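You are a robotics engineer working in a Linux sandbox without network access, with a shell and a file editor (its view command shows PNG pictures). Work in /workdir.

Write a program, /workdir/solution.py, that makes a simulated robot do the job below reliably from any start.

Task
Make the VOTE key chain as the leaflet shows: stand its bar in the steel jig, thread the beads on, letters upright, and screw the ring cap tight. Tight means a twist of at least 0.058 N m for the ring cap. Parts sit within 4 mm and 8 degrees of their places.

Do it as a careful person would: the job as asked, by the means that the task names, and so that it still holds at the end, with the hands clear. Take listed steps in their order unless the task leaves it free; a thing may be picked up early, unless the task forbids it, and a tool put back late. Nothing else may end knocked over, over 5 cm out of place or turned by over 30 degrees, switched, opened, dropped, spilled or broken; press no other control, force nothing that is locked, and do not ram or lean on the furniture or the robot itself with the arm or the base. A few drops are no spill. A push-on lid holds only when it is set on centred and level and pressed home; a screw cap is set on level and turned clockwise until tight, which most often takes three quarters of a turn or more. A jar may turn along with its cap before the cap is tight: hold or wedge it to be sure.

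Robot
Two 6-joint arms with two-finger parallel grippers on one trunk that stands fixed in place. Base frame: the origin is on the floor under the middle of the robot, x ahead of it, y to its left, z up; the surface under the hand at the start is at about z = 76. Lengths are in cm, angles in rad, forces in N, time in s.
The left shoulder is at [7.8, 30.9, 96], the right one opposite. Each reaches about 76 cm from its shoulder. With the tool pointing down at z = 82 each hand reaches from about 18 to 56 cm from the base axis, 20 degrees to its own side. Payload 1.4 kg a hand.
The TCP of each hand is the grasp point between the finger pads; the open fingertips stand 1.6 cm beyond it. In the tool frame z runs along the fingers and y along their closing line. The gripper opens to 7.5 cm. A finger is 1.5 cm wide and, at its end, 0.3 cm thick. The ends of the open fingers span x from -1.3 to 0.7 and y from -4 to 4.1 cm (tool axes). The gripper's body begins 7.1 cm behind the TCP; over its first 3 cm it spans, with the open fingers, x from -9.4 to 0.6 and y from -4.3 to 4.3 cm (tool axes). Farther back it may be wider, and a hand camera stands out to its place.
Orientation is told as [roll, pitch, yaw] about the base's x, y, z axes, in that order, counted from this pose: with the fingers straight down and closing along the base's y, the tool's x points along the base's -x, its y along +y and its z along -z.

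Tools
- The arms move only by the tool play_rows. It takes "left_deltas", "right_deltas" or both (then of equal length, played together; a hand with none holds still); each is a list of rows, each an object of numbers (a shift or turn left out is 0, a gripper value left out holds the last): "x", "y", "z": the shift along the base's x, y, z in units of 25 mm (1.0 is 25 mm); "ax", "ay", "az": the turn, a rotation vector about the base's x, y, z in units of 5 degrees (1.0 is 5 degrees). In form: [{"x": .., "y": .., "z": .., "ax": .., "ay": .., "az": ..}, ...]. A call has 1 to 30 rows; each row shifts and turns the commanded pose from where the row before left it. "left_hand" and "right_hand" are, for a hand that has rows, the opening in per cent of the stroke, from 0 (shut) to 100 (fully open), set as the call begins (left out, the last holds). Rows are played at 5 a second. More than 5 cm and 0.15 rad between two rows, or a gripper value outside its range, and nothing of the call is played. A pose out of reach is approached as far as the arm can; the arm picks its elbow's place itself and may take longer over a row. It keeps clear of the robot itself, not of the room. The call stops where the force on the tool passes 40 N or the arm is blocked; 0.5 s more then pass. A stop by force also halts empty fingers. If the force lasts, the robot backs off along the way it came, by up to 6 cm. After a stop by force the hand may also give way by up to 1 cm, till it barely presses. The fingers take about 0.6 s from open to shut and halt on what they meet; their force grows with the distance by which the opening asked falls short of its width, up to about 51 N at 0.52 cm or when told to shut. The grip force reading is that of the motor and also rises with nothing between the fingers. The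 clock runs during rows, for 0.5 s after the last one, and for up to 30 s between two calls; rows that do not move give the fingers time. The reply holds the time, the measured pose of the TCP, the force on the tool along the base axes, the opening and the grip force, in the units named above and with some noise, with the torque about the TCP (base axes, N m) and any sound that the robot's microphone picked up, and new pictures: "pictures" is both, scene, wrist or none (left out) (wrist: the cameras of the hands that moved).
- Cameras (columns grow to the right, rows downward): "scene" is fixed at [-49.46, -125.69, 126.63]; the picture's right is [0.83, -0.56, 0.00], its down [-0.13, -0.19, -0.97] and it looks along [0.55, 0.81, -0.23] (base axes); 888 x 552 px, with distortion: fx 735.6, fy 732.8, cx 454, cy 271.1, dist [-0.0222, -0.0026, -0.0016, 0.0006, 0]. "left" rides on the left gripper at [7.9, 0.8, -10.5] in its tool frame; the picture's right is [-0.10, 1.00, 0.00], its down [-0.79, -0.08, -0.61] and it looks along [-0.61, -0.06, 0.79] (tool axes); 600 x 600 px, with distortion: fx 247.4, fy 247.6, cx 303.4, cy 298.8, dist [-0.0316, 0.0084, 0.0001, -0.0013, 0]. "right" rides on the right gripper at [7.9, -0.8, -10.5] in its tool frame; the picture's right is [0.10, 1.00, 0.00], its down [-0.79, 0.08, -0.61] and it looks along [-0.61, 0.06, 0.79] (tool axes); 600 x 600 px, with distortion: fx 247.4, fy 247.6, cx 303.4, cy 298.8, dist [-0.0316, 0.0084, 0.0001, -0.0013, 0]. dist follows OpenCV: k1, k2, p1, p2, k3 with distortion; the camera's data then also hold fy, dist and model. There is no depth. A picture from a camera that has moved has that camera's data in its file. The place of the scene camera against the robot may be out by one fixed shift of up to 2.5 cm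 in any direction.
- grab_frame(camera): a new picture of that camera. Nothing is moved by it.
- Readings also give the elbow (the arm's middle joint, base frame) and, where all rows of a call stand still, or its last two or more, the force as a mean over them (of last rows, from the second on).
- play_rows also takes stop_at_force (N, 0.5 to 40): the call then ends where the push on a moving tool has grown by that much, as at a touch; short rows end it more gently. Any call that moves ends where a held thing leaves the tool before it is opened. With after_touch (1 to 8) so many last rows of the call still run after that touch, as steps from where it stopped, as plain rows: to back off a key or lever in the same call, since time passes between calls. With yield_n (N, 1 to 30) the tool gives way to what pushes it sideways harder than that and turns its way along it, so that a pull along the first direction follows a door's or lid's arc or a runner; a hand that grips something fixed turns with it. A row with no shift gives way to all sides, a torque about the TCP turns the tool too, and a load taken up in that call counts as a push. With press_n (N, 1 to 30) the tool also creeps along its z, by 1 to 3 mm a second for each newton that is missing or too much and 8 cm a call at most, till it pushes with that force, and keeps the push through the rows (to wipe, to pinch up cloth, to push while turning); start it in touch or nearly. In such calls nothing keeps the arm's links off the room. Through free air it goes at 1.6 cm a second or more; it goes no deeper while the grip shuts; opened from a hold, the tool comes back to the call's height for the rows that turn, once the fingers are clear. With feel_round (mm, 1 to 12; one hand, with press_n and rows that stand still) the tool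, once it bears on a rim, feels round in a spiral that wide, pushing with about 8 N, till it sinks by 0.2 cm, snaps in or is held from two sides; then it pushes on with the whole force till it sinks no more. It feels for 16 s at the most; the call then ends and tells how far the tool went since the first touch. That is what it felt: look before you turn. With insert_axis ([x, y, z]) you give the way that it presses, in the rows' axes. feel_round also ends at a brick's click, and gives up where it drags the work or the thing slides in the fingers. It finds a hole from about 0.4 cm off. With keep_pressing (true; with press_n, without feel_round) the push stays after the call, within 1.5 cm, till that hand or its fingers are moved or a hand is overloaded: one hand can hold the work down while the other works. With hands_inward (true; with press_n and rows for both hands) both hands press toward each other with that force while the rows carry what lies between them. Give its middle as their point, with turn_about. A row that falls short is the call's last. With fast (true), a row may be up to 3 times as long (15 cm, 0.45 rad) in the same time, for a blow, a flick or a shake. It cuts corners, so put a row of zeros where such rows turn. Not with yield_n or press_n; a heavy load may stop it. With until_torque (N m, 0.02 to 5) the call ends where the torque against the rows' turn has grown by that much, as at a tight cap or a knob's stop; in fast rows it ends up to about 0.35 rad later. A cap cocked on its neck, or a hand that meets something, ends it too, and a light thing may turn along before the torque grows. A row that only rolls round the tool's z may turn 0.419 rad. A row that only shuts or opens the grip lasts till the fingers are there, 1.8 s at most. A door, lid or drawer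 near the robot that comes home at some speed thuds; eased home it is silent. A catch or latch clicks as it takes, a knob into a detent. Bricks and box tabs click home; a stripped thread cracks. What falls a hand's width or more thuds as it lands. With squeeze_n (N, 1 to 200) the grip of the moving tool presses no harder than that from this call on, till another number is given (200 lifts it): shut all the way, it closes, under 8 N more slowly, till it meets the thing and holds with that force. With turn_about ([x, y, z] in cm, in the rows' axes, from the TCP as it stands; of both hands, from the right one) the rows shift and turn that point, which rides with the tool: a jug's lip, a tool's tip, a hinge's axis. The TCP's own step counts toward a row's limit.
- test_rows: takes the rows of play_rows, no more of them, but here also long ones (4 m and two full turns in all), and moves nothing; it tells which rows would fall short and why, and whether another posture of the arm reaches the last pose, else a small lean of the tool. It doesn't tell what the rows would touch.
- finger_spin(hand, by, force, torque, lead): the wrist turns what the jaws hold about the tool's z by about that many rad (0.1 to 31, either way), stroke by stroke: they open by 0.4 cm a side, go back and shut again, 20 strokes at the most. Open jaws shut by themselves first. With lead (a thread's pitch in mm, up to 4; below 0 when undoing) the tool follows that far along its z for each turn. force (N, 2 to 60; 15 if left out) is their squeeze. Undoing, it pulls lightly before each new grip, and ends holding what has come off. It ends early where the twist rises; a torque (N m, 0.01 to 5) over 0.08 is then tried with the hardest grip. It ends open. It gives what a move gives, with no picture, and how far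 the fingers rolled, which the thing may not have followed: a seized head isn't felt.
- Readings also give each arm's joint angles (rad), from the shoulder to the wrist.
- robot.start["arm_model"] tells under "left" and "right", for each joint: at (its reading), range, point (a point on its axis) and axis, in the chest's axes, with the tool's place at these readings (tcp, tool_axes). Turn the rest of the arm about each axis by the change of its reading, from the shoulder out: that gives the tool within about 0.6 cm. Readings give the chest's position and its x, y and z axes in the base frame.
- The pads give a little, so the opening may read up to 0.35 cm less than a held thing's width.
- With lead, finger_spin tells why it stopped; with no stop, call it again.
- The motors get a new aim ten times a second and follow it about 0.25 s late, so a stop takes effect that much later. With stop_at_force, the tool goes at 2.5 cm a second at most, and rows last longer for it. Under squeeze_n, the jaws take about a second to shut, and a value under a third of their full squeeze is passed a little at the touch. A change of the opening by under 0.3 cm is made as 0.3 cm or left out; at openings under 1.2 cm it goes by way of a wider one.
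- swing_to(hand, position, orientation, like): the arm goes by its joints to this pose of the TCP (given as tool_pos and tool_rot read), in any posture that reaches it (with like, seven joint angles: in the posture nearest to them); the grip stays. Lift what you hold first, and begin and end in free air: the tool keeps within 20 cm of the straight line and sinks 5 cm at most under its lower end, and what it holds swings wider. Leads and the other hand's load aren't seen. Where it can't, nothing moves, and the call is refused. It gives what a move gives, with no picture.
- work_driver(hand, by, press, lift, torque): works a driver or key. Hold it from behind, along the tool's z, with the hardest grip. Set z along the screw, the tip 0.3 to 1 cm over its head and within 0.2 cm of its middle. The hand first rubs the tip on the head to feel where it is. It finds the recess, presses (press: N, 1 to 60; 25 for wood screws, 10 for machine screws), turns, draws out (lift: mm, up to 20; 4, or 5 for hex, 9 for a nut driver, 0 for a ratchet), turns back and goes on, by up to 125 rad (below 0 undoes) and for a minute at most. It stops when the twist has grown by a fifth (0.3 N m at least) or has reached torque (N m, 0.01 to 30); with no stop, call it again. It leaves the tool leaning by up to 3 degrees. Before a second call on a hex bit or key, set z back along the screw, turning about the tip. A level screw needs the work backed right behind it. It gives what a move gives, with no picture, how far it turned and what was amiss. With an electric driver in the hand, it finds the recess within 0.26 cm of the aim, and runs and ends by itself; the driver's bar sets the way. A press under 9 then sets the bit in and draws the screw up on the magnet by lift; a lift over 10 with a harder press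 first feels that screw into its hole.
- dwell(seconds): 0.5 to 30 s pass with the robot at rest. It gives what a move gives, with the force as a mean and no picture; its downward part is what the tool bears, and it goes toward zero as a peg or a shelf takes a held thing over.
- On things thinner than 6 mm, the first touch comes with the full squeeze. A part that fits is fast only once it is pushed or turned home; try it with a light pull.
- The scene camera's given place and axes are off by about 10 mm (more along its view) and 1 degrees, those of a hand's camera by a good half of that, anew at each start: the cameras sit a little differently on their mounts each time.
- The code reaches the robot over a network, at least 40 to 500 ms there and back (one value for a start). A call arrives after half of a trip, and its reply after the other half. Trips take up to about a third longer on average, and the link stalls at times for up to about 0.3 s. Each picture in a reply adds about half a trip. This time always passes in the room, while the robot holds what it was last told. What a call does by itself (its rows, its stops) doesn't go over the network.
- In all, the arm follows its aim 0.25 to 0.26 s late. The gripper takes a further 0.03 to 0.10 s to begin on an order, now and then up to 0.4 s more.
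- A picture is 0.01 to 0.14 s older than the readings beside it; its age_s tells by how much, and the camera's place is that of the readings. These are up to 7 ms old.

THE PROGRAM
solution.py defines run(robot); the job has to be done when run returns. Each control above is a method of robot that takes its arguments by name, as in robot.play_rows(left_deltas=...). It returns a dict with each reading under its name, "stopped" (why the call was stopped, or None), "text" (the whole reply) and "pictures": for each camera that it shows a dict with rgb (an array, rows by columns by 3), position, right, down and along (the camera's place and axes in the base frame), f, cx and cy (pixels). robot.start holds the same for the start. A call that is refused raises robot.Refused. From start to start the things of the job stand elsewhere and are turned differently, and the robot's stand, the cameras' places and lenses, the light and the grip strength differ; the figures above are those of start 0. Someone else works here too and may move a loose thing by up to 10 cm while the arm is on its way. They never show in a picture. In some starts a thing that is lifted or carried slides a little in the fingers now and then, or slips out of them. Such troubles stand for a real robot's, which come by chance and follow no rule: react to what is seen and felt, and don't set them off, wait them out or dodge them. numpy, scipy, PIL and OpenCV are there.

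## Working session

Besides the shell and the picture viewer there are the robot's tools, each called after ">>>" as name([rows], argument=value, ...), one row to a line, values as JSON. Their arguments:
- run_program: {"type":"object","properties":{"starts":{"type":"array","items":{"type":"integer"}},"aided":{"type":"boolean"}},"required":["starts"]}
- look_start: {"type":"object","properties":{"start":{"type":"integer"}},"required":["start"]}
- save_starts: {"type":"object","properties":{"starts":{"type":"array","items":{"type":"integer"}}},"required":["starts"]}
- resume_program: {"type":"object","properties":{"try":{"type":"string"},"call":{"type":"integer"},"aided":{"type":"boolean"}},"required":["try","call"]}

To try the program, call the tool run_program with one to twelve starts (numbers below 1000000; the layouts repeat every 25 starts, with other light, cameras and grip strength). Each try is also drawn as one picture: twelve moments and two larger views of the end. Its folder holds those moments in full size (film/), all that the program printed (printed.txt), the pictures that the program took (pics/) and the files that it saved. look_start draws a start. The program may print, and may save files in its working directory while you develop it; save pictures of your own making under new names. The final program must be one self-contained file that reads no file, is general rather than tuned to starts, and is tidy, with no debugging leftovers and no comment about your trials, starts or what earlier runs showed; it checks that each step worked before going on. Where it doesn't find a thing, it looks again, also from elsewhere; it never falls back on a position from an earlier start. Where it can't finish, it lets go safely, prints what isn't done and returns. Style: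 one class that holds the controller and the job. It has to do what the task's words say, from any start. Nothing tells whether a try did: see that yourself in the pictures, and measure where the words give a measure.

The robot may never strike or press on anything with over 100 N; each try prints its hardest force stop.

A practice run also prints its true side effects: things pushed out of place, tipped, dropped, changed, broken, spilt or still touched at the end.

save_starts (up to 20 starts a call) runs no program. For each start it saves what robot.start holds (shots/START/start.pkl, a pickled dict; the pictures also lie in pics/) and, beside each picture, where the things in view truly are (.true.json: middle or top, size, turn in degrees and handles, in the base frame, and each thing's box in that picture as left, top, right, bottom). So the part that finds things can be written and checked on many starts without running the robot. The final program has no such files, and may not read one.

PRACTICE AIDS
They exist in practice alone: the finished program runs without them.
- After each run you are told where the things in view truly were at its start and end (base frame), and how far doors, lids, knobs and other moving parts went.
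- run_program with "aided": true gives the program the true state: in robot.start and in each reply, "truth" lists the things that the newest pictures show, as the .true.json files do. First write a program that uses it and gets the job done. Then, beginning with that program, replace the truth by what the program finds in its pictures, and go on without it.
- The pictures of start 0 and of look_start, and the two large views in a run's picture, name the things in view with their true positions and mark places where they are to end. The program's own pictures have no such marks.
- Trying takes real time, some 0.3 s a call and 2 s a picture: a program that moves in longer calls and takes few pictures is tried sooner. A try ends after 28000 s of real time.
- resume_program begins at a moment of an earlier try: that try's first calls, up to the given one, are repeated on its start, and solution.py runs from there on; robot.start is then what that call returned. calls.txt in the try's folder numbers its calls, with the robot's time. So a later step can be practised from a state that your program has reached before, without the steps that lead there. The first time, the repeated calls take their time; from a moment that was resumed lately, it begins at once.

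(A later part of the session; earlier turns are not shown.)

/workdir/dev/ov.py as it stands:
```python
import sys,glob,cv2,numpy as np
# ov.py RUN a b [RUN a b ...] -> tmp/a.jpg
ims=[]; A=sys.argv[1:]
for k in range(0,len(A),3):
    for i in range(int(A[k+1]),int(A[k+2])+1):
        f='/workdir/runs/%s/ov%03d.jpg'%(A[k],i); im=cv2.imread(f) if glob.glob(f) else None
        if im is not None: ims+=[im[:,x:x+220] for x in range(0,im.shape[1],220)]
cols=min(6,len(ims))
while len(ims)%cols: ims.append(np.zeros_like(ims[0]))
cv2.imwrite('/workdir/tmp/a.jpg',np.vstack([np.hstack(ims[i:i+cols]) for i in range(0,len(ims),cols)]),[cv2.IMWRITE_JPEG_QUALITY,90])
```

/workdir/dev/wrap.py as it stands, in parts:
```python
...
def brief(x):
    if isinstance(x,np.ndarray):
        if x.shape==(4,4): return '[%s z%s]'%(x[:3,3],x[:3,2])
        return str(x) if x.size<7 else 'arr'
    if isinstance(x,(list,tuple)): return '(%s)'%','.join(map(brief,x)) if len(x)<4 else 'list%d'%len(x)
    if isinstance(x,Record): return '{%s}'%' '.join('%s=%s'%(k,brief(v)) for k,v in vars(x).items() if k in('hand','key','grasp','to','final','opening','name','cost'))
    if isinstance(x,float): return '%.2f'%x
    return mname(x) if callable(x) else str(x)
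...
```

>>> run_program(starts=[1,2,13,5], aided=true)

```text
start 1: the program ran to its end; ended at 1914 s after 965 calls; force stops 0; side effects: none; picture: runs/019_start1/film.png
truly, at the start (base frame, cm): beading jig middle [44.3, -6.7, 77.1], turned -171.0 degrees; key chain bar middle [48.6, 1.2, 83.2], turned -90.0 degrees; round bead middle [45.4, 0.8, 77.5], turned -91.0 degrees; gold e bead middle [50.5, 5.5, 77.6], turned -29.0 degrees; red t bead middle [43.4, 20.8, 77.6], turned -85.0 degrees; silver o bead middle [48.6, 20.8, 77.6], turned -76.0 degrees; blue v bead middle [43.8, 11.4, 77.6], turned -171.0 degrees; round bead middle [46.5, 7.8, 77.5], turned 144.0 degrees; ring cap middle [39.5, 13.2, 76.7], turned 147.0 degrees; bead board middle [46.0, 11.0, 77.0], turned -90.0 degrees; key chain leaflet middle [60.6, -0.8, 90.5], turned -89.0 degrees; stir stick middle [48.4, 63.2, 76.1], turned -94.0 degrees; stir stick middle [51.6, 64.0, 76.1], turned -89.0 degrees; stir stick middle [54.8, 63.2, 76.1], turned -92.0 degrees; stir stick middle [58.0, 64.0, 76.1], turned -87.0 degrees
truly, at the end (base frame, cm): beading jig middle [44.3, -6.7, 77.1], turned -171.0 degrees; key chain bar middle [44.3, -6.7, 83.2], turned -81.0 degrees; round bead middle [44.3, -6.8, 79.9], turned -80.0 degrees; gold e bead middle [38.4, 2.5, 76.9], turned -146.0 degrees; red t bead middle [43.4, 20.8, 77.6], turned -85.0 degrees; silver o bead middle [48.6, 20.8, 77.6], turned -76.0 degrees; blue v bead middle [43.8, 11.4, 77.6], turned -171.0 degrees; round bead middle [46.4, 7.6, 77.5], turned 144.0 degrees; ring cap middle [39.5, 13.2, 76.7], turned 148.0 degrees; stir stick middle [48.4, 63.2, 76.1], turned -94.0 degrees; stir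 stick middle [51.6, 64.0, 76.1], turned -89.0 degrees; silver key clip middle [45.5, -71.1, 76.2], turned -90.0 degrees; stir stick middle [54.8, 63.2, 76.1], turned -92.0 degrees; brass key clip middle [44.5, -75.6, 76.2], turned -90.0 degrees; stir stick middle [58.0, 64.0, 76.1], turned -87.0 degrees; bead board middle [46.0, 11.0, 77.0], turned -90.0 degrees
truly, parts that move: kitchen scale tare button slides from 0 (shut) to 2 (open) mm: -0 at the start, -0 to -0 on the way, -0 at the end; charm mould right edge turns from 0 (shut) to 80 (open) degrees: -0 at the start, -0 to -0 on the way, -0 at the end; letter mould left edge turns from 0 (shut) to 80 (open) degrees: 0 at the start, 0 to 0 on the way, 0 at the end; letter mould right edge turns from 0 (shut) to 80 (open) degrees: 0 at the start, 0 to 0 on the way, 0 at the end
Trouble: the first round won't go into place.
Trouble: the first round is not to be seen in its place.
Trouble: the jig is no longer where it was.
Trouble: the jig is no longer where it was.
Trouble: the jig is no longer where it was.
Trouble: the jig is no longer where it was.
Trouble: the jig is no longer where it was.
Trouble: the jig is no longer where it was.
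Not done: put on the E, put on the T, put on the O, put on the V, put on the last round, put on the cap, tighten the cap.
calls 965 t 1914 cpu 795

start 2: the program ran to its end; ended at 3009 s after 1245 calls; force stops 0; side effects: kc bead t is still touched; picture: runs/019_start2/film.png
truly, at the start (base frame, cm): beading jig middle [48.2, -18.1, 77.1], turned -167.0 degrees; key chain bar middle [53.6, -8.8, 83.2], turned -90.0 degrees; round bead middle [56.9, -8.7, 76.7], turned -166.0 degrees; gold e bead middle [50.9, -1.2, 77.6], turned 47.0 degrees; red t bead middle [44.5, 8.9, 76.8], turned 103.0 degrees; silver o bead middle [53.6, 10.8, 77.6], turned -76.0 degrees; blue v bead middle [44.6, 3.8, 76.8], turned -70.0 degrees; round bead middle [53.5, -5.3, 77.5], turned 105.0 degrees; ring cap middle [48.8, -11.4, 77.1], turned -51.0 degrees; stir stick middle [53.4, 53.2, 76.1], turned -94.0 degrees; stir stick middle [56.6, 54.0, 76.1], turned -89.0 degrees; stir stick middle [59.8, 53.2, 76.1], turned -92.0 degrees; bead board middle [51.0, 1.0, 77.0], turned -90.0 degrees; key chain leaflet middle [66.0, -10.0, 90.5], turned -90.0 degrees; stir stick middle [63.0, 54.0, 76.1], turned -87.0 degrees
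truly, at the end (base frame, cm): beading jig middle [48.2, -18.1, 77.1], turned -167.0 degrees; key chain bar middle [48.2, -18.1, 83.2], turned -77.0 degrees; round bead middle [48.2, -18.1, 79.9], turned -56.0 degrees; gold e bead middle [48.2, -18.1, 81.4], turned 13.0 degrees; red t bead middle [29.5, -42.4, 94.9], turned 90.0 degrees; silver o bead middle [53.6, 10.8, 77.6], turned -76.0 degrees; blue v bead middle [44.6, 3.8, 76.8], turned -70.0 degrees; round bead middle [46.8, -18.7, 78.9], turned 31.0 degrees; ring cap middle [48.8, -11.3, 77.1], turned -51.0 degrees; key chain leaflet middle [66.0, -10.0, 90.5], turned -90.0 degrees; bead board middle [51.0, 1.0, 77.0], turned -90.0 degrees; coaster mould middle [75.0, -48.5, 76.8], turned -90.0 degrees; block mould middle [83.0, -38.5, 77.3], turned -86.0 degrees
truly, parts that move: kitchen scale tare button slides from 0 (shut) to 2 (open) mm: -0 at the start, -0 to -0 on the way, -0 at the end; charm mould right edge turns from 0 (shut) to 80 (open) degrees: -0 at the start, -0 to -0 on the way, -0 at the end; letter mould left edge turns from 0 (shut) to 80 (open) degrees: 0 at the start, 0 to 0 on the way, 0 at the end; letter mould right edge turns from 0 (shut) to 80 (open) degrees: 0 at the start, 0 to 0 on the way, 0 at the end; charm mould left edge turns from 0 (shut) to 80 (open) degrees: 0 at the start, 0 to 0 on the way, 0 at the end
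Trouble: the first round won't go into place.
Trouble: the first round is not to be seen in its place.
Trouble: the first round is not to be seen in its place.
Trouble: no free way for the right hand.
Trouble: no free way for the right hand.
Trouble: no free way for the right hand.
Trouble: no free way for the right hand.
Trouble: no free way for the right hand.
Trouble: no free way for the right hand.
Not done: put on the T, put on the O, put on the V, put on the last round, put on the cap, tighten the cap.
calls 1245 t 3008 cpu 1061

start 13: the program ran to its end; ended at 1929 s after 978 calls; force stops 0; side effects: none; picture: runs/019_start13/film.png
truly, at the start (base frame, cm): beading jig middle [46.9, -8.8, 77.1], turned 106.0 degrees; key chain bar middle [48.6, 6.2, 83.2], turned -90.0 degrees; round bead middle [40.1, 29.9, 76.7], turned 147.0 degrees; gold e bead middle [39.6, 2.2, 76.8], turned 39.0 degrees; red t bead middle [39.6, 20.7, 76.8], turned -6.0 degrees; silver o bead middle [52.1, 29.7, 76.8], turned -145.0 degrees; blue v bead middle [43.3, 22.6, 77.6], turned -127.0 degrees; round bead middle [46.8, 24.4, 77.5], turned 169.0 degrees; ring cap middle [50.9, 12.7, 77.0], turned -60.0 degrees; bead board middle [46.0, 16.0, 77.0], turned -90.0 degrees; key chain leaflet middle [61.0, 5.0, 90.5], turned -90.0 degrees; kitchen scale tare button middle [65.9, 36.5, 77.9], slid to -0.0 (shut 0.0, open 0.2)
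truly, at the end (base frame, cm): beading jig middle [46.9, -8.8, 77.1], turned 106.0 degrees; key chain bar middle [46.9, -8.8, 83.2], turned -74.0 degrees; round bead middle [40.1, 29.9, 76.7], turned 147.0 degrees; gold e bead middle [46.9, -8.8, 81.4], turned 17.0 degrees; red t bead middle [41.1, -20.5, 76.8], turned -29.0 degrees; silver o bead middle [52.1, 29.7, 76.8], turned -145.0 degrees; blue v bead middle [43.4, 22.6, 77.6], turned -127.0 degrees; round bead middle [46.9, -8.8, 79.9], turned -62.0 degrees; ring cap middle [51.0, 12.6, 77.0], turned -57.0 degrees; silver key clip middle [45.5, -66.1, 76.2], turned -90.0 degrees; brass key clip middle [44.5, -70.6, 76.2], turned -90.0 degrees; bead board middle [46.2, 15.9, 77.0], turned -91.0 degrees; art brush middle [64.5, -54.0, 76.5], turned -88.0 degrees; kitchen scale tare button middle [65.9, 36.5, 77.9], slid to -0.0 (shut 0.0, open 0.2); sanding block middle [60.0, -68.5, 77.5], turned 0.0 degrees; coaster mould middle [70.0, -33.5, 76.8], turned -90.0 degrees
truly, parts that move: kitchen scale tare button slides from 0 (shut) to 2 (open) mm: -0 at the start, -0 to -0 on the way, -0 at the end; letter mould left edge turns from 0 (shut) to 80 (open) degrees: 0 at the start, 0 to 0 on the way, 0 at the end; charm mould right edge turns from 0 (shut) to 80 (open) degrees: -0 at the start, -0 to -0 on the way, -0 at the end; letter mould right edge turns from 0 (shut) to 80 (open) degrees: 0 at the start, 0 to 0 on the way, 0 at the end; charm mould left edge turns from 0 (shut) to 80 (open) degrees: 0 at the start, 0 to 0 on the way, 0 at the end
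Trouble: the first round is no longer where it was.
Trouble: the first round won't go into place.
Trouble: the first round won't go into place.
Trouble: the first round won't go into place.
Trouble: the first round won't go into place.
Trouble: the T won't go into place.
Trouble: the T won't go into place.
Trouble: the T won't go into place.
Not done: put on the T, put on the O, put on the V, put on the last round, put on the cap, tighten the cap.
calls 978 t 1929 cpu 672

start 5: the program ran to its end; ended at 2422 s after 1317 calls; force stops 0; side effects: none; picture: runs/019_start5/film.png
truly, at the start (base frame, cm): beading jig middle [44.6, -14.7, 77.1], turned 44.0 degrees; key chain bar middle [48.6, -3.8, 83.2], turned -90.0 degrees; round bead middle [39.8, 7.1, 76.7], turned -3.0 degrees; gold e bead middle [51.9, 19.7, 76.8], turned 32.0 degrees; red t bead middle [41.3, 20.0, 76.8], turned -120.0 degrees; silver o bead middle [38.9, 1.9, 76.8], turned -83.0 degrees; blue v bead middle [44.2, 0.4, 77.6], turned 160.0 degrees; round bead middle [45.3, -5.9, 77.5], turned 163.0 degrees; ring cap middle [41.2, -6.7, 76.7], turned 79.0 degrees; bead board middle [46.0, 6.0, 77.0], turned -90.0 degrees; key chain leaflet middle [61.0, -5.0, 90.5], turned -90.0 degrees; kitchen scale tare button middle [65.9, 26.5, 77.9], slid to -0.0 (shut 0.0, open 0.2)
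truly, at the end (base frame, cm): beading jig middle [44.6, -14.7, 77.1], turned 44.0 degrees; key chain bar middle [44.6, -14.7, 83.2], turned -136.0 degrees; round bead middle [39.8, 7.1, 76.7], turned -3.0 degrees; gold e bead middle [44.6, -14.7, 81.4], turned 44.0 degrees; red t bead middle [44.6, -14.7, 83.1], turned -138.0 degrees; silver o bead middle [42.9, -15.8, 79.0], turned 129.0 degrees; blue v bead middle [44.3, 0.4, 77.6], turned 160.0 degrees; round bead middle [44.6, -14.7, 79.9], turned -161.0 degrees; ring cap middle [41.2, -6.7, 76.7], turned 78.0 degrees; stir stick middle [58.0, 59.0, 76.1], turned -87.0 degrees; silver key clip middle [45.5, -76.1, 76.2], turned -90.0 degrees; kitchen scale tare button middle [65.9, 26.5, 77.9], slid to -0.0 (shut 0.0, open 0.2); mixing cup middle [70.0, 50.0, 80.3], turned -90.0 degrees; bead board middle [46.1, 6.0, 77.0], turned -90.0 degrees; brass key clip middle [44.5, -80.6, 76.2], turned -90.0 degrees
truly, parts that move: kitchen scale tare button slides from 0 (shut) to 2 (open) mm: -0 at the start, -0 to -0 on the way, -0 at the end; charm mould right edge turns from 0 (shut) to 80 (open) degrees: -0 at the start, -0 to -0 on the way, -0 at the end; letter mould left edge turns from 0 (shut) to 80 (open) degrees: 0 at the start, 0 to 0 on the way, 0 at the end; letter mould right edge turns from 0 (shut) to 80 (open) degrees: 0 at the start, 0 to 0 on the way, 0 at the end; charm mould left edge turns from 0 (shut) to 80 (open) degrees: 0 at the start, 0 to 0 on the way, 0 at the end
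Trouble: the jig is no longer where it was.
Trouble: the O won't go into place.
Trouble: the O is not to be seen in its place.
Trouble: the O is not to be found.
Trouble: the O is not to be found.
Trouble: the O is not to be found.
Trouble: the O is not to be found.
Trouble: the O is not to be found.
Not done: put on the O, put on the V, put on the last round, put on the cap, tighten the cap.
calls 1317 t 2422 cpu 933
```

```bash
cd /workdir; awk '/ERR mm/{c++} c==1' runs/019_start1/log.txt | cut -c1-230 | head -150
```

```text
  64   98.5 c 52.9  ERR mm jig [0 0 0] bar [0 0 0] first round [0 0 0] last round [0 0 1] cap [ 0 -1  0] V [0 0 1] T [0 0 1] E [0 0 1] O [0 0 1]
  64   98.5 c 52.9  CHECKPOINT survey0_64 call 64
  64   98.5 c 52.9  stand_bar
  64   98.5 c 52.9    fetch bar list4 80.20
  64   98.5 c 52.9      plan bar list4 80.20 {('right', ('shaft', 36, 2)), ('right', ('shaft', 1, 5)), ('right', ('shaft', 5, 2)), ('right', ('shaft', 22, 4)), ('right', ('shaft', 0, 3)), ('right', ('shaft', 26, 1)), ('right', ('s
  64   98.5 c 53.7       = plan {key=(right,(shaft,28,2)) grasp={key=(shaft,28,2) opening=2.00 cost=0.00} to=[[44.64 -7.62 76.8 ] z[ 0. -0.  1.]] final=True}
  64   98.5 c 53.7      pick bar right {key=(shaft,28,2) opening=2.00 cost=0.00}
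  65  130.4 c 53.8        > play r 6 {'right_hand': 26.67} p [48.41  1.33 92.42] F [-3.4 -3.7 -1.3] M [-0.01 -0.05 -0.01] w 2.01 0.1  
  66  130.4 c 53.8        >snap right
  66  130.4 c 53.8        confirm bar ({hand=right})
  66  130.4 c 53.9          fit ov1 bar_model(1.2,) r s=0.48 turn [-0.14  0.47  0.67] shift [ 0.02 -0.1   0.01]
  66  130.4 c 53.9           truth bar[48.6  1.2 83.2] y-90.0 t0 err[-0.4 -1.3 -0.1] dyaw1 tilt0 | 
  67  131.6 c 53.9        > play r 2  p [48.3   1.24 92.03] F [-0.2  0.4  1.4] M [-0.03  0.03  0.02] w 2.01 0.0  
  67  131.6 c 53.9        take_hold bar right {key=(shaft,28,2) opening=2.00 cost=0.00}
  68  133.8 c 53.9          > play r 8  p [48.28  1.26 86.44] F [0.9 0.2 2.1] M [-0.04  0.02  0.02] w 2.01 0.1  
  69  133.8 c 53.9          >snap right
  69  133.8 c 53.9          confirm bar ({hand=right})
  69  133.8 c 54.0            fit ov2 bar_model(1.2,) r s=0.59 turn [-0.04  0.39  0.21] shift [ 0.03 -0.02  0.04]
  69  133.8 c 54.0             truth bar[48.6  1.2 83.2] y-90.0 t0 err[-0.6 -1.6  0.3] dyaw1 tilt0 | 
  70  135.9 c 54.0          > play r 7  p [48.39  1.19 84.37] F [1.5 1.2 1.7] M [-0.04  0.02  0.  ] w 2.01 0.1  
  71  137.3 c 54.0          > play r 1 {'squeeze_n': 25.0, 'right_hand': 0.0} p [48.45  1.27 84.37] F [2.  1.6 0.7] M [-0.02  0.07  0.01] w 0.31 54.6  
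  72  139.3 c 54.0        > play r 7  p [48.49  1.19 86.94] F [ 0.4  1.  -2.3] M [ 0.04 -0.06 -0.01] w 0.31 27.6  
  73  139.3 c 54.0        >snap right
  73  139.3 c 54.1        see_load right ({hand=right})
  73  139.3 c 54.2          fit ov3 bar_model(0.0,) r s=0.39 turn [ 0.68 -1.8   0.7 ] shift [ 0.03  0.23 -0.1 ]
  73  139.3 c 54.2          fit ov4 bar_model(0.0,) r s=0.43 turn [ 2.29 -3.2   0.06] shift [ 0.03  0.18 -0.3 ]
  73  139.3 c 54.2           truth bar[48.5  1.2 85.7] y-90.0 t0 err[ 1.4 -0.3 -0.1] dyaw2 tilt2 | 
  73  139.3 c 54.2     = fetch (right,[[44.64 -7.62 76.8 ] z[ 0. -0.  1.]])
  73  139.3 c 54.2    feed right [[44.64 -7.62 78.2 ] z[ 0. -0.  1.]] [[44.64 -7.62 76.8 ] z[ 0. -0.  1.]] {} 1.40 0.90 0.07
  74  141.1 c 54.3      > play r 4  p [43.9  -6.86 87.49] F [ 5.   2.  -0.5] M [-0.05  0.04 -0.03] w 0.31 27.2  
  74  141.1 c 54.3      post_observer right [44.64 -7.62 78.7 ] ([[44.54 -7.93 86.47] z[ 0.37  0.29 -0.88]],[[44.54 -7.93 87.77] z[ 0.37  0.29 -0.88]],[[44.54 -7.93 84.37] z[ 0.37  0.29 -0.88]])
  75  145.5 c 54.8        > play l 17  p [39.37  2.51 83.28] F [-1.4  1.4  1.8] M [ 0.06  0.01 -0.02] w 7.5 0.0  
  76  147.1 c 54.8      > play r 5  p [44.07 -6.81 86.45] F [-0.6  0.3  1.2] M [-0.01  0.05  0.  ] w 0.31 27.8  
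  76  147.1 c 54.8      sight_load right {} True
  77  147.1 c 54.8        >snap right
  77  147.1 c 54.8        see_load right ({hand=right})
  77  147.1 c 54.9          fit ov5 bar_model(0.0,) r s=0.37 turn [-0.03  0.07 -0.02] shift [ 0.   -0.01 -0.04]
  77  147.1 c 55.0          fit ov6 bar_model(0.0,) r s=0.38 turn [-1.02  1.18 -0.06] shift [ 0.16  0.11 -0.14]
  77  147.1 c 55.0           truth bar[44.1 -6.8 85.4] y-83.0 t2 err[-0.6  0.1 -1.5] dyaw2 tilt0 | 
  77  147.1 c 55.0        misplacement {hand=right} {} 0.12
  77  147.1 c 55.0          fit ov7 jig_model r s=0.47 turn [ 0.23  0.19 -0.33] shift [-0.03 -0.05 -0.05]
  77  147.1 c 55.0         = misplacement [0.03 0.05 0.05]
  78  147.1 c 55.0        >snap left
  78  147.1 c 55.1        misplacement {hand=left} {} 0.25
  78  147.1 c 55.1          fit ov8 jig_model l s=0.62 turn [-0.08  0.16  0.06] shift [-0.01 -0.02  0.05]
  78  147.1 c 55.1         = misplacement [ 0.01  0.02 -0.05]
  78  147.1 c 55.2        fit ov9 bar_model(0.0,) l s=0.40 turn [0. 0. 0.] shift [-0.11 -0.09  0.07]
  78  147.1 c 55.2        see_load right ({hand=right},{hand=left})
  78  147.1 c 55.3          fit ov10 bar_model(0.0,) rl s=0.38 turn [-0.26  0.11  0.02] shift [ 0.01  0.   -0.01]
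  78  147.1 c 55.4          fit ov11 bar_model(0.0,) rl s=0.41 turn [-1.19  1.3   0.02] shift [ 0.11  0.08 -0.06]
  78  147.1 c 55.4           truth bar[44.1 -6.8 85.4] y-83.0 t2 err[-1.4 -0.2 -0.4] dyaw2 tilt1 | 
  79  149.4 c 55.4      > play r 5  p [44.31 -6.72 86.41] F [-0.5 -0.4  0.5] M [-0.05  0.01 -0.07] w 0.31 27.9  
  79  149.4 c 55.4      sight_load right {} True
  80  149.4 c 55.5        >snap right
  80  149.4 c 55.5        see_load right ({hand=right})
  80  149.4 c 55.6          fit ov12 bar_model(0.0,) r s=0.37 turn [ 0.29 -0.09 -0.02] shift [ 0.02  0.01 -0.01]
  80  149.4 c 55.7          fit ov13 bar_model(0.0,) r s=0.41 turn [ 1.19 -1.13  0.  ] shift [-0.02 -0.02 -0.12]
  80  149.4 c 55.7           truth bar[44.3 -6.7 85.4] y-82.0 t2 err[-0.7 -0.2 -1. ] dyaw1 tilt0 | 
  80  149.4 c 55.7        misplacement {hand=right} {} 0.12
  80  149.4 c 55.7          fit ov14 jig_model r s=0.47 turn [ 0.07  0.05 -0.09] shift [-0.03  0.01 -0.02]
  80  149.4 c 55.7         = misplacement [ 0.03 -0.01  0.02]
  81  149.4 c 55.7        >snap left
  81  149.4 c 55.7        misplacement {hand=left} {} 0.25
  81  149.4 c 55.8          fit ov15 jig_model l s=0.64 turn [-0.2   0.37  0.13] shift [ 0.01 -0.01  0.04]
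  81  149.4 c 55.8         = misplacement [-0.01  0.01 -0.04]
  81  149.4 c 55.8        fit ov16 bar_model(0.0,) l s=0.48 turn [0. 0. 0.] shift [-0.08 -0.06  0.05]
  81  149.4 c 55.8        see_load right ({hand=right},{hand=left})
  81  149.4 c 56.0          fit ov17 bar_model(0.0,) rl s=0.42 turn [0.09 0.08 0.02] shift [-0.01 -0.   -0.04]
  81  149.4 c 56.1          fit ov18 bar_model(0.0,) rl s=0.44 turn [-1.04  1.18  0.03] shift [ 0.1   0.08 -0.04]
  81  149.4 c 56.1           truth bar[44.3 -6.7 85.4] y-82.0 t2 err[-1.3 -0.9 -0.7] dyaw1 tilt0 | 
  82  151.8 c 56.1      > play r 5  p [44.46 -6.73 86.37] F [-2.4 -1.5  0.8] M [-0.02  0.04 -0.03] w 0.31 27.3  
  82  151.8 c 56.1      sight_load right {} True
  83  151.8 c 56.1        >snap right
  83  151.8 c 56.2        see_load right ({hand=right})
  83  151.8 c 56.2          fit ov19 bar_model(0.0,) r s=0.40 turn [ 0.44 -0.57 -0.02] shift [ 0.02 -0.02 -0.07]
  83  151.8 c 56.3          fit ov20 bar_model(0.0,) r s=0.40 turn [ 2.33 -3.17  0.02] shift [ 0.04 -0.01 -0.3 ]
  83  151.8 c 56.3           truth bar[44.5 -6.7 85.3] y-82.0 t2 err[-1.6 -1.3 -0.8] dyaw1 tilt1 | 
  83  151.8 c 56.3        misplacement {hand=right} {} 0.12
  83  151.8 c 56.4          fit ov21 jig_model r s=0.48 turn [ 0.16  0.14 -0.24] shift [ 0.02 -0.04 -0.  ]
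  83  151.8 c 56.4         = misplacement [-0.02  0.04  0.  ]
  84  151.8 c 56.4        >snap left
  84  151.8 c 56.4        misplacement {hand=left} {} 0.25
  84  151.8 c 56.5          fit ov22 jig_model l s=0.60 turn [-0.23  0.43  0.16] shift [ 0.   -0.01  0.04]
  84  151.8 c 56.5         = misplacement [-0.    0.01 -0.04]
  84  151.8 c 56.5        fit ov23 bar_model(0.0,) l s=0.44 turn [0. 0. 0.] shift [-0.04 -0.03  0.02]
  84  151.8 c 56.5        see_load right ({hand=right},{hand=left})
  84  151.8 c 56.6          fit ov24 bar_model(0.0,) rl s=0.41 turn [-0.11 -0.06  0.02] shift [0.01 0.   0.02]
  84  151.8 c 56.8          fit ov25 bar_model(0.0,) rl s=0.45 turn [-1.34  1.44  0.08] shift [0.15 0.12 0.1 ]
  84  151.8 c 56.8           truth bar[44.5 -6.7 85.3] y-82.0 t2 err[-2.2 -1.2 -0.3] dyaw1 tilt1 | 
  85  154.4 c 56.8      > play r 6  p [44.41 -6.63 86.45] F [-0.2  0.1  1. ] M [ 0.    0.05 -0.03] w 0.31 27.9  
  85  154.4 c 56.8      sight_load right {} True
  86  154.4 c 56.8        >snap right
  86  154.4 c 56.8        see_load right ({hand=right})
  86  154.4 c 56.9          fit ov26 bar_model(0.0,) r s=0.41 turn [-0.01  0.03 -0.  ] shift [ 0.01 -0.01 -0.  ]
  86  154.4 c 57.0          fit ov27 bar_model(0.0,) r s=0.40 turn [ 1.69 -2.3  -0.02] shift [ 0.01  0.01 -0.22]
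  86  154.4 c 57.0           truth bar[44.5 -6.7 85.4] y-82.0 t2 err[-2.7 -0.3 -0.6] dyaw1 tilt0 | 
  86  154.4 c 57.0        misplacement {hand=right} {} 0.12
  86  154.4 c 57.0          fit ov28 jig_model r s=0.49 turn [ 0.18  0.14 -0.26] shift [-0.08  0.08 -0.01]
  86  154.4 c 57.0         = misplacement [ 0.08 -0.08  0.01]
  87  154.4 c 57.0        >snap left
  87  154.4 c 57.1        misplacement {hand=left} {} 0.25
  87  154.4 c 57.1          fit ov29 jig_model l s=0.61 turn [-0.28  0.51  0.18] shift [ 0.02 -0.01  0.05]
  87  154.4 c 57.1         = misplacement [-0.02  0.01 -0.05]
  87  154.4 c 57.1        fit ov30 bar_model(0.0,) l s=0.49 turn [0. 0. 0.] shift [-0.03 -0.02  0.02]
  87  154.4 c 57.1        see_load right ({hand=right},{hand=left})
  87  154.4 c 57.3          fit ov31 bar_model(0.0,) rl s=0.46 turn [-0.28  0.28  0.03] shift [ 0.03  0.02 -0.02]
  87  154.4 c 57.4          fit ov32 bar_model(0.0,) rl s=0.45 turn [-0.61  0.65 -0.03] shift [ 0.06  0.04 -0.04]
  87  154.4 c 57.4           truth bar[44.5 -6.7 85.4] y-82.0 t2 err[-2.  -1.2 -0.5] dyaw1 tilt0 | 
  88  156.8 c 57.4      > play r 5  p [44.46 -6.44 86.43] F [ 0.7 -1.6  1.6] M [-0.02  0.04 -0.01] w 0.31 28.1  
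  89  159.7 c 57.4      > play r 12  p [44.43 -6.56 84.34] F [-2.3 -1.9  2.3] M [-0.05  0.02  0.  ] w 0.31 27.9  
  89  159.7 c 57.4    leave right True
  89  159.7 c 57.4      let_go right [[44.64 -7.62 76.8 ] z[ 0. -0.  1.]]
  90  160.5 c 57.4        > play r 1 {'right_hand': 17.33} p [44.36 -6.51 84.22] F [-0.6 -0.1  0.8] M [-0.04  0.01  0.02] w 1.29 0.0  
  90  160.5 c 57.4        withdraw right
  91  162.9 c 57.4          > play r 9  p [41.32 -9.08 84.1 ] F [ 2.9  1.5 -0.7] M [-0.03  0.03 -0.01] w 1.29 0.1  
  92  162.9 c 57.4      >snap right
  93  162.9 c 57.5      >snap left
  93  162.9 c 57.5      check_seated bar ({hand=right},{hand=left})
  93  162.9 c 57.7  CHECKPOINT stand_bar1_93 call 93
  93  162.9 c 57.7     TRUTH jig[44.3 -6.7 77.1] y-171.0 t0 err[-0.3 -0.1  0. ] dyaw0 tilt0 | bar[44.3 -6.7 83.2] y-81.0 t0 err[-0.3 -0.1  0. ] dyaw0 tilt0
  93  162.9 c 57.7  thread first round
  93  162.9 c 57.7    fetch first round list144 92.30
  93  162.9 c 57.7      plan first round list144 92.30 {('right', ('waist', 6)), ('right', ('waist', 26)), ('right', ('waist', 46)), ('right', ('waist', 12)), ('right', ('waist', 32)), ('right', ('waist', 1)), ('right', ('waist', 
  93  162.9 c 72.2       = plan {key=(right,(waist,31)) grasp={key=(waist,31) opening=3.00 cost=0.00} to=[[44.64 -7.62 80.15] z[-0. -0.  1.]] final=True}
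  93  162.9 c 72.2      pick first round right {key=(waist,31) opening=3.00 cost=0.00}
  93  162.9 c 72.2        park left
  94  181.7 c 72.3          > play l 16  p [28.76 42.3  96.78] F [-0.2  0.2 -1.5] M [-0.05 -0.06 -0.01] w 7.5 0.0  
  95  185.8 c 72.7        > play r 16 {'right_hand': 40.0} p [44.67  1.32 82.87] F [-0.5  0.2  1.3] M [-0.01 -0.02 -0.05] w 2.99 0.0  
  96  185.8 c 72.7        >snap right
  96  185.8 c 72.7        confirm first round ({hand=right})
  96  185.8 c 72.8          fit ov33 round_model r s=0.67 turn [-0.74  0.92 -0.  ] shift [-0.02  0.03  0.01]
  96  185.8 c 72.8           truth first round[45.3  0.8 77.5] y-91.0 t0 err[0.7 0.2 0.6] dyaw33 tilt0 | bar[44.3 -6.7 83.2] y-81.0 t0 err[-0.3 -0.1  0. ] dyaw0 tilt0
  97  186.8 c 72.8        > play r 1  p [44.56  1.19 82.61] F [0.9 1.4 1.2] M [-0.07 -0.01 -0.03] w 2.99 0.0  
  97  186.8 c 72.8        take_hold first round right {key=(waist,31) opening=3.00 cost=0.00}
  98  187.9 c 72.8          > play r 3  p [44.5   1.22 80.71] F [ 0.  -0.4  1.7] M [-0.02  0.02 -0.01] w 2.99 0.1  
  99  187.9 c 72.8          >snap right
  99  187.9 c 72.8          confirm first round ({hand=right})
  99  187.9 c 72.9            fit ov34 round_model r s=0.45 turn [-12.09 -17.21  -0.  ] shift [-0.01  0.05  0.03]
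  99  187.9 c 72.9             truth first round[45.3  0.8 77.5] y-91.0 t0 err[0.6 0.7 0.9] dyaw31 tilt21 | bar[44.3 -6.7 83.2] y-81.0 t0 err[-0.3 -0.1  0. ] dyaw0 tilt0
 100  190.5 c 72.9          > play r 9  p [44.31  1.87 78.23] F [-1.7 -2.5  4. ] M [0.05 0.01 0.05] w 2.99 0.0  
 101  192.3 c 72.9          > play r 6  p [44.25  1.75 78.22] F [-1.  -2.9  2.9] M [0.01 0.03 0.03] w 2.99 0.1  
 102  194.0 c 72.9          > play r 1 {'squeeze_n': 25.0, 'right_hand': 0.0} p [44.16  1.62 78.2 ] F [0.3 0.7 2.8] M [-0.07  0.06  0.07] w 1.62 21.6  
 103  195.9 c 72.9        > play r 7  p [44.2   1.56 80.99] F [ 2.1  2.8 -2.3] M [ 0.04  0.   -0.03] w 1.62 21.7  
 104  195.9 c 72.9        >snap right
 104  195.9 c 73.0        see_load right ({hand=right})
 104  195.9 c 73.0          fit ov35 round_model r s=0.62 turn [-0.81 -7.9   0.43] shift [0.   0.09 0.02]
 104  195.9 c 73.0          fit ov36 round_model r s=0.30 turn [ 4.6  16.83 -2.17] shift [0.09 0.08 0.01]
 104  195.9 c 73.0           truth first round[45.2  0.9 80.2] y-89.0 t0 err[ 1.8 -0.2  2. ] dyaw27 tilt28 | bar[44.3 -6.7 83.2] y-81.0 t0 err[-0.3 -0.1  0. ] dyaw0 tilt0
 104  195.9 c 73.0     = fetch (right,[[44.64 -7.62 80.15] z[-0. -0.  1.]])
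 104  195.9 c 73.0    feed right [[44.64 -7.62 90.3 ] z[-0. -0.  1.]] [[44.64 -7.62 80.15] z[-0. -0.  1.]] {} 1.10 0.60 0.10
```

```bash
cd /workdir; sed -i 's/    if isinstance(x,float): return/    if isinstance(x,set): return "set"\n    if isinstance(x,float): return/' dev/wrap.py; awk '/ERR mm/{c++} c==1' runs/019_start1/log.txt | cut -c1-200 | sed -n 151,215p | grep -v 'snap\|misplacement {\|= misp\|see_load r'; python3 dev/ov.py 019_start1 33 48
```

```text
 105  199.2 c 73.3      > play r 11  p [43.81 -6.69 93.3 ] F [ 3.2  2.4 -0.5] M [-0.01 -0.02 -0.04] w 1.62 21.3  
 105  199.2 c 73.3      post_observer right [44.64 -7.62 90.1 ] ([[43.91 -7.8  91.91] z[ 0.7   0.1  -0.71]],[[43.91 -7.8  93.21] z[ 0.7   0.1  -0.71]],[[43.91 -7.8  81.06] z[ 0.7   0.1  -0.71]])
 106  203.3 c 73.6        > play l 16  p [44.21  3.91 94.87] F [-3.8  1.2 -0.6] M [0.03 0.03 0.01] w 7.5 0.1  
 107  204.9 c 73.6      > play r 5  p [43.59 -6.8  92.  ] F [-0.6  0.4  1.4] M [-0.03  0.05 -0.02] w 1.62 22.0  
 107  204.9 c 73.6      sight_load right {} True
 108  204.9 c 73.7          fit ov37 round_model r s=0.58 turn [ 2.55 -1.84 -0.76] shift [ 0.04  0.09 -0.02]
 108  204.9 c 73.7          fit ov38 round_model r s=0.42 turn [  1.23 -15.14  -0.22] shift [-0.19  0.12  0.14]
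 108  204.9 c 73.8           truth first round[44.  -6.8 91. ] y-69.0 t28 err[2.2 0.1 0.1] dyaw32 tilt3 | bar[44.3 -6.7 83.2] y-81.0 t0 err[-0.3 -0.1  0. ] dyaw0 tilt0
 108  204.9 c 73.8          fit ov39 bar_model(2.4,) r s=0.56 turn [ 0.02  0.   -0.01] shift [ 0.02 -0.09  0.02]
 109  204.9 c 73.9          fit ov40 bar_model(2.4,) l s=0.81 turn [-0.   -0.23 -0.07] shift [ 0.03 -0.03  0.08]
 109  204.9 c 73.9        fit ov41 round_model l s=0.25 turn [0. 0. 0.] shift [ 0.05  0.01 -0.01]
 109  204.9 c 73.9          fit ov42 round_model rl s=0.50 turn [ 0.3  -0.49 -0.08] shift [ 0.02  0.   -0.  ]
 109  204.9 c 74.0          fit ov43 round_model rl s=0.39 turn [-0.01 -4.11  0.47] shift [-0.02  0.05  0.09]
 109  204.9 c 74.0           truth first round[44.  -6.8 91. ] y-69.0 t28 err[ 2.7  1.1 -0.2] dyaw32 tilt4 | bar[44.3 -6.7 83.2] y-81.0 t0 err[-0.3 -0.1  0. ] dyaw0 tilt0
 110  207.1 c 74.0      > play r 6  p [43.58 -6.86 92.01] F [0.2 0.8 1.6] M [-0.02 -0.01  0.01] w 1.62 22.1  
 110  207.1 c 74.0      sight_load right {} True
 111  207.1 c 74.0          fit ov44 round_model r s=0.54 turn [ 1.63 -0.48 -0.09] shift [ 0.02 -0.01  0.  ]
 111  207.1 c 74.0          fit ov45 round_model r s=0.48 turn [  2.29 -10.62   0.23] shift [-0.29  0.01  0.19]
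 111  207.1 c 74.0           truth first round[44.  -6.9 91. ] y-69.0 t31 err[ 2.5  1.2 -0.5] dyaw33 tilt2 | bar[44.3 -6.7 83.2] y-81.0 t0 err[-0.3 -0.1  0. ] dyaw0 tilt0
 111  207.1 c 74.1          fit ov46 bar_model(2.4,) r s=0.59 turn [ 0.34  0.07 -0.11] shift [0.02 0.03 0.08]
 112  207.1 c 74.1          fit ov47 bar_model(2.4,) l s=0.81 turn [-0.01 -0.24 -0.08] shift [ 0.03 -0.02  0.06]
 112  207.1 c 74.1        fit ov48 round_model l s=0.23 turn [0. 0. 0.] shift [-0.02 -0.    0.01]
 112  207.1 c 74.2          fit ov49 round_model rl s=0.48 turn [ 0.41 -0.12  0.03] shift [-0.02 -0.01  0.  ]
 112  207.1 c 74.2          fit ov50 round_model rl s=0.41 turn [ 0.7  -1.78  0.29] shift [0.01 0.07 0.08]
 112  207.1 c 74.2           truth first round[44.  -6.9 91. ] y-69.0 t31 err[ 1.8  0.9 -1.3] dyaw33 tilt2 | bar[44.3 -6.7 83.2] y-81.0 t0 err[-0.3 -0.1  0. ] dyaw0 tilt0
 113  209.3 c 74.2      > play r 6  p [43.55 -6.73 92.16] F [ 0.5 -0.6  2. ] M [-0.05  0.06  0.02] w 1.62 21.0  
 113  209.3 c 74.2      sight_load right {} True
 114  209.3 c 74.3          fit ov51 round_model r s=0.53 turn [ 0.02  0.79 -0.23] shift [-0.    0.04  0.01]
 114  209.3 c 74.3          fit ov52 round_model r s=0.43 turn [ 0.97 -9.47  1.3 ] shift [-0.09  0.09  0.14]
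 114  209.3 c 74.3           truth first round[44.  -6.9 91.1] y-69.0 t31 err[ 1.5  2.3 -0.9] dyaw33 tilt1 | bar[44.3 -6.7 83.2] y-81.0 t0 err[-0.3 -0.1  0. ] dyaw0 tilt0
 114  209.3 c 74.3          fit ov53 bar_model(2.4,) r s=0.57 turn [-0.07 -0.01  0.02] shift [0.02 0.12 0.11]
 115  209.3 c 74.4          fit ov54 bar_model(2.4,) l s=0.81 turn [-0.   -0.19 -0.06] shift [ 0.02 -0.02  0.07]
 115  209.3 c 74.4        fit ov55 round_model l s=0.33 turn [0. 0. 0.] shift [-0.01 -0.    0.  ]
 115  209.3 c 74.5          fit ov56 round_model rl s=0.48 turn [ 0.02  0.83 -0.07] shift [ 0. -0. -0.]
 115  209.3 c 74.5          fit ov57 round_model rl s=0.38 turn [-0.03 -2.1   0.52] shift [0.05 0.1  0.07]
 115  209.3 c 74.5           truth first round[44.  -6.9 91. ] y-69.0 t32 err[ 1.2  1.1 -1. ] dyaw33 tilt2 | bar[44.3 -6.7 83.2] y-81.0 t0 err[-0.3 -0.1  0. ] dyaw0 tilt0
 116  211.5 c 74.5      > play r 6  p [43.73 -6.62 92.24] F [1.2 0.7 1.3] M [-0.01  0.09 -0.01] w 1.62 21.7  
 116  211.5 c 74.5      sight_load right {} True
 117  211.5 c 74.6          fit ov58 round_model r s=0.52 turn [-1.19 -0.41  0.36] shift [ 0.03 -0.03  0.  ]
```

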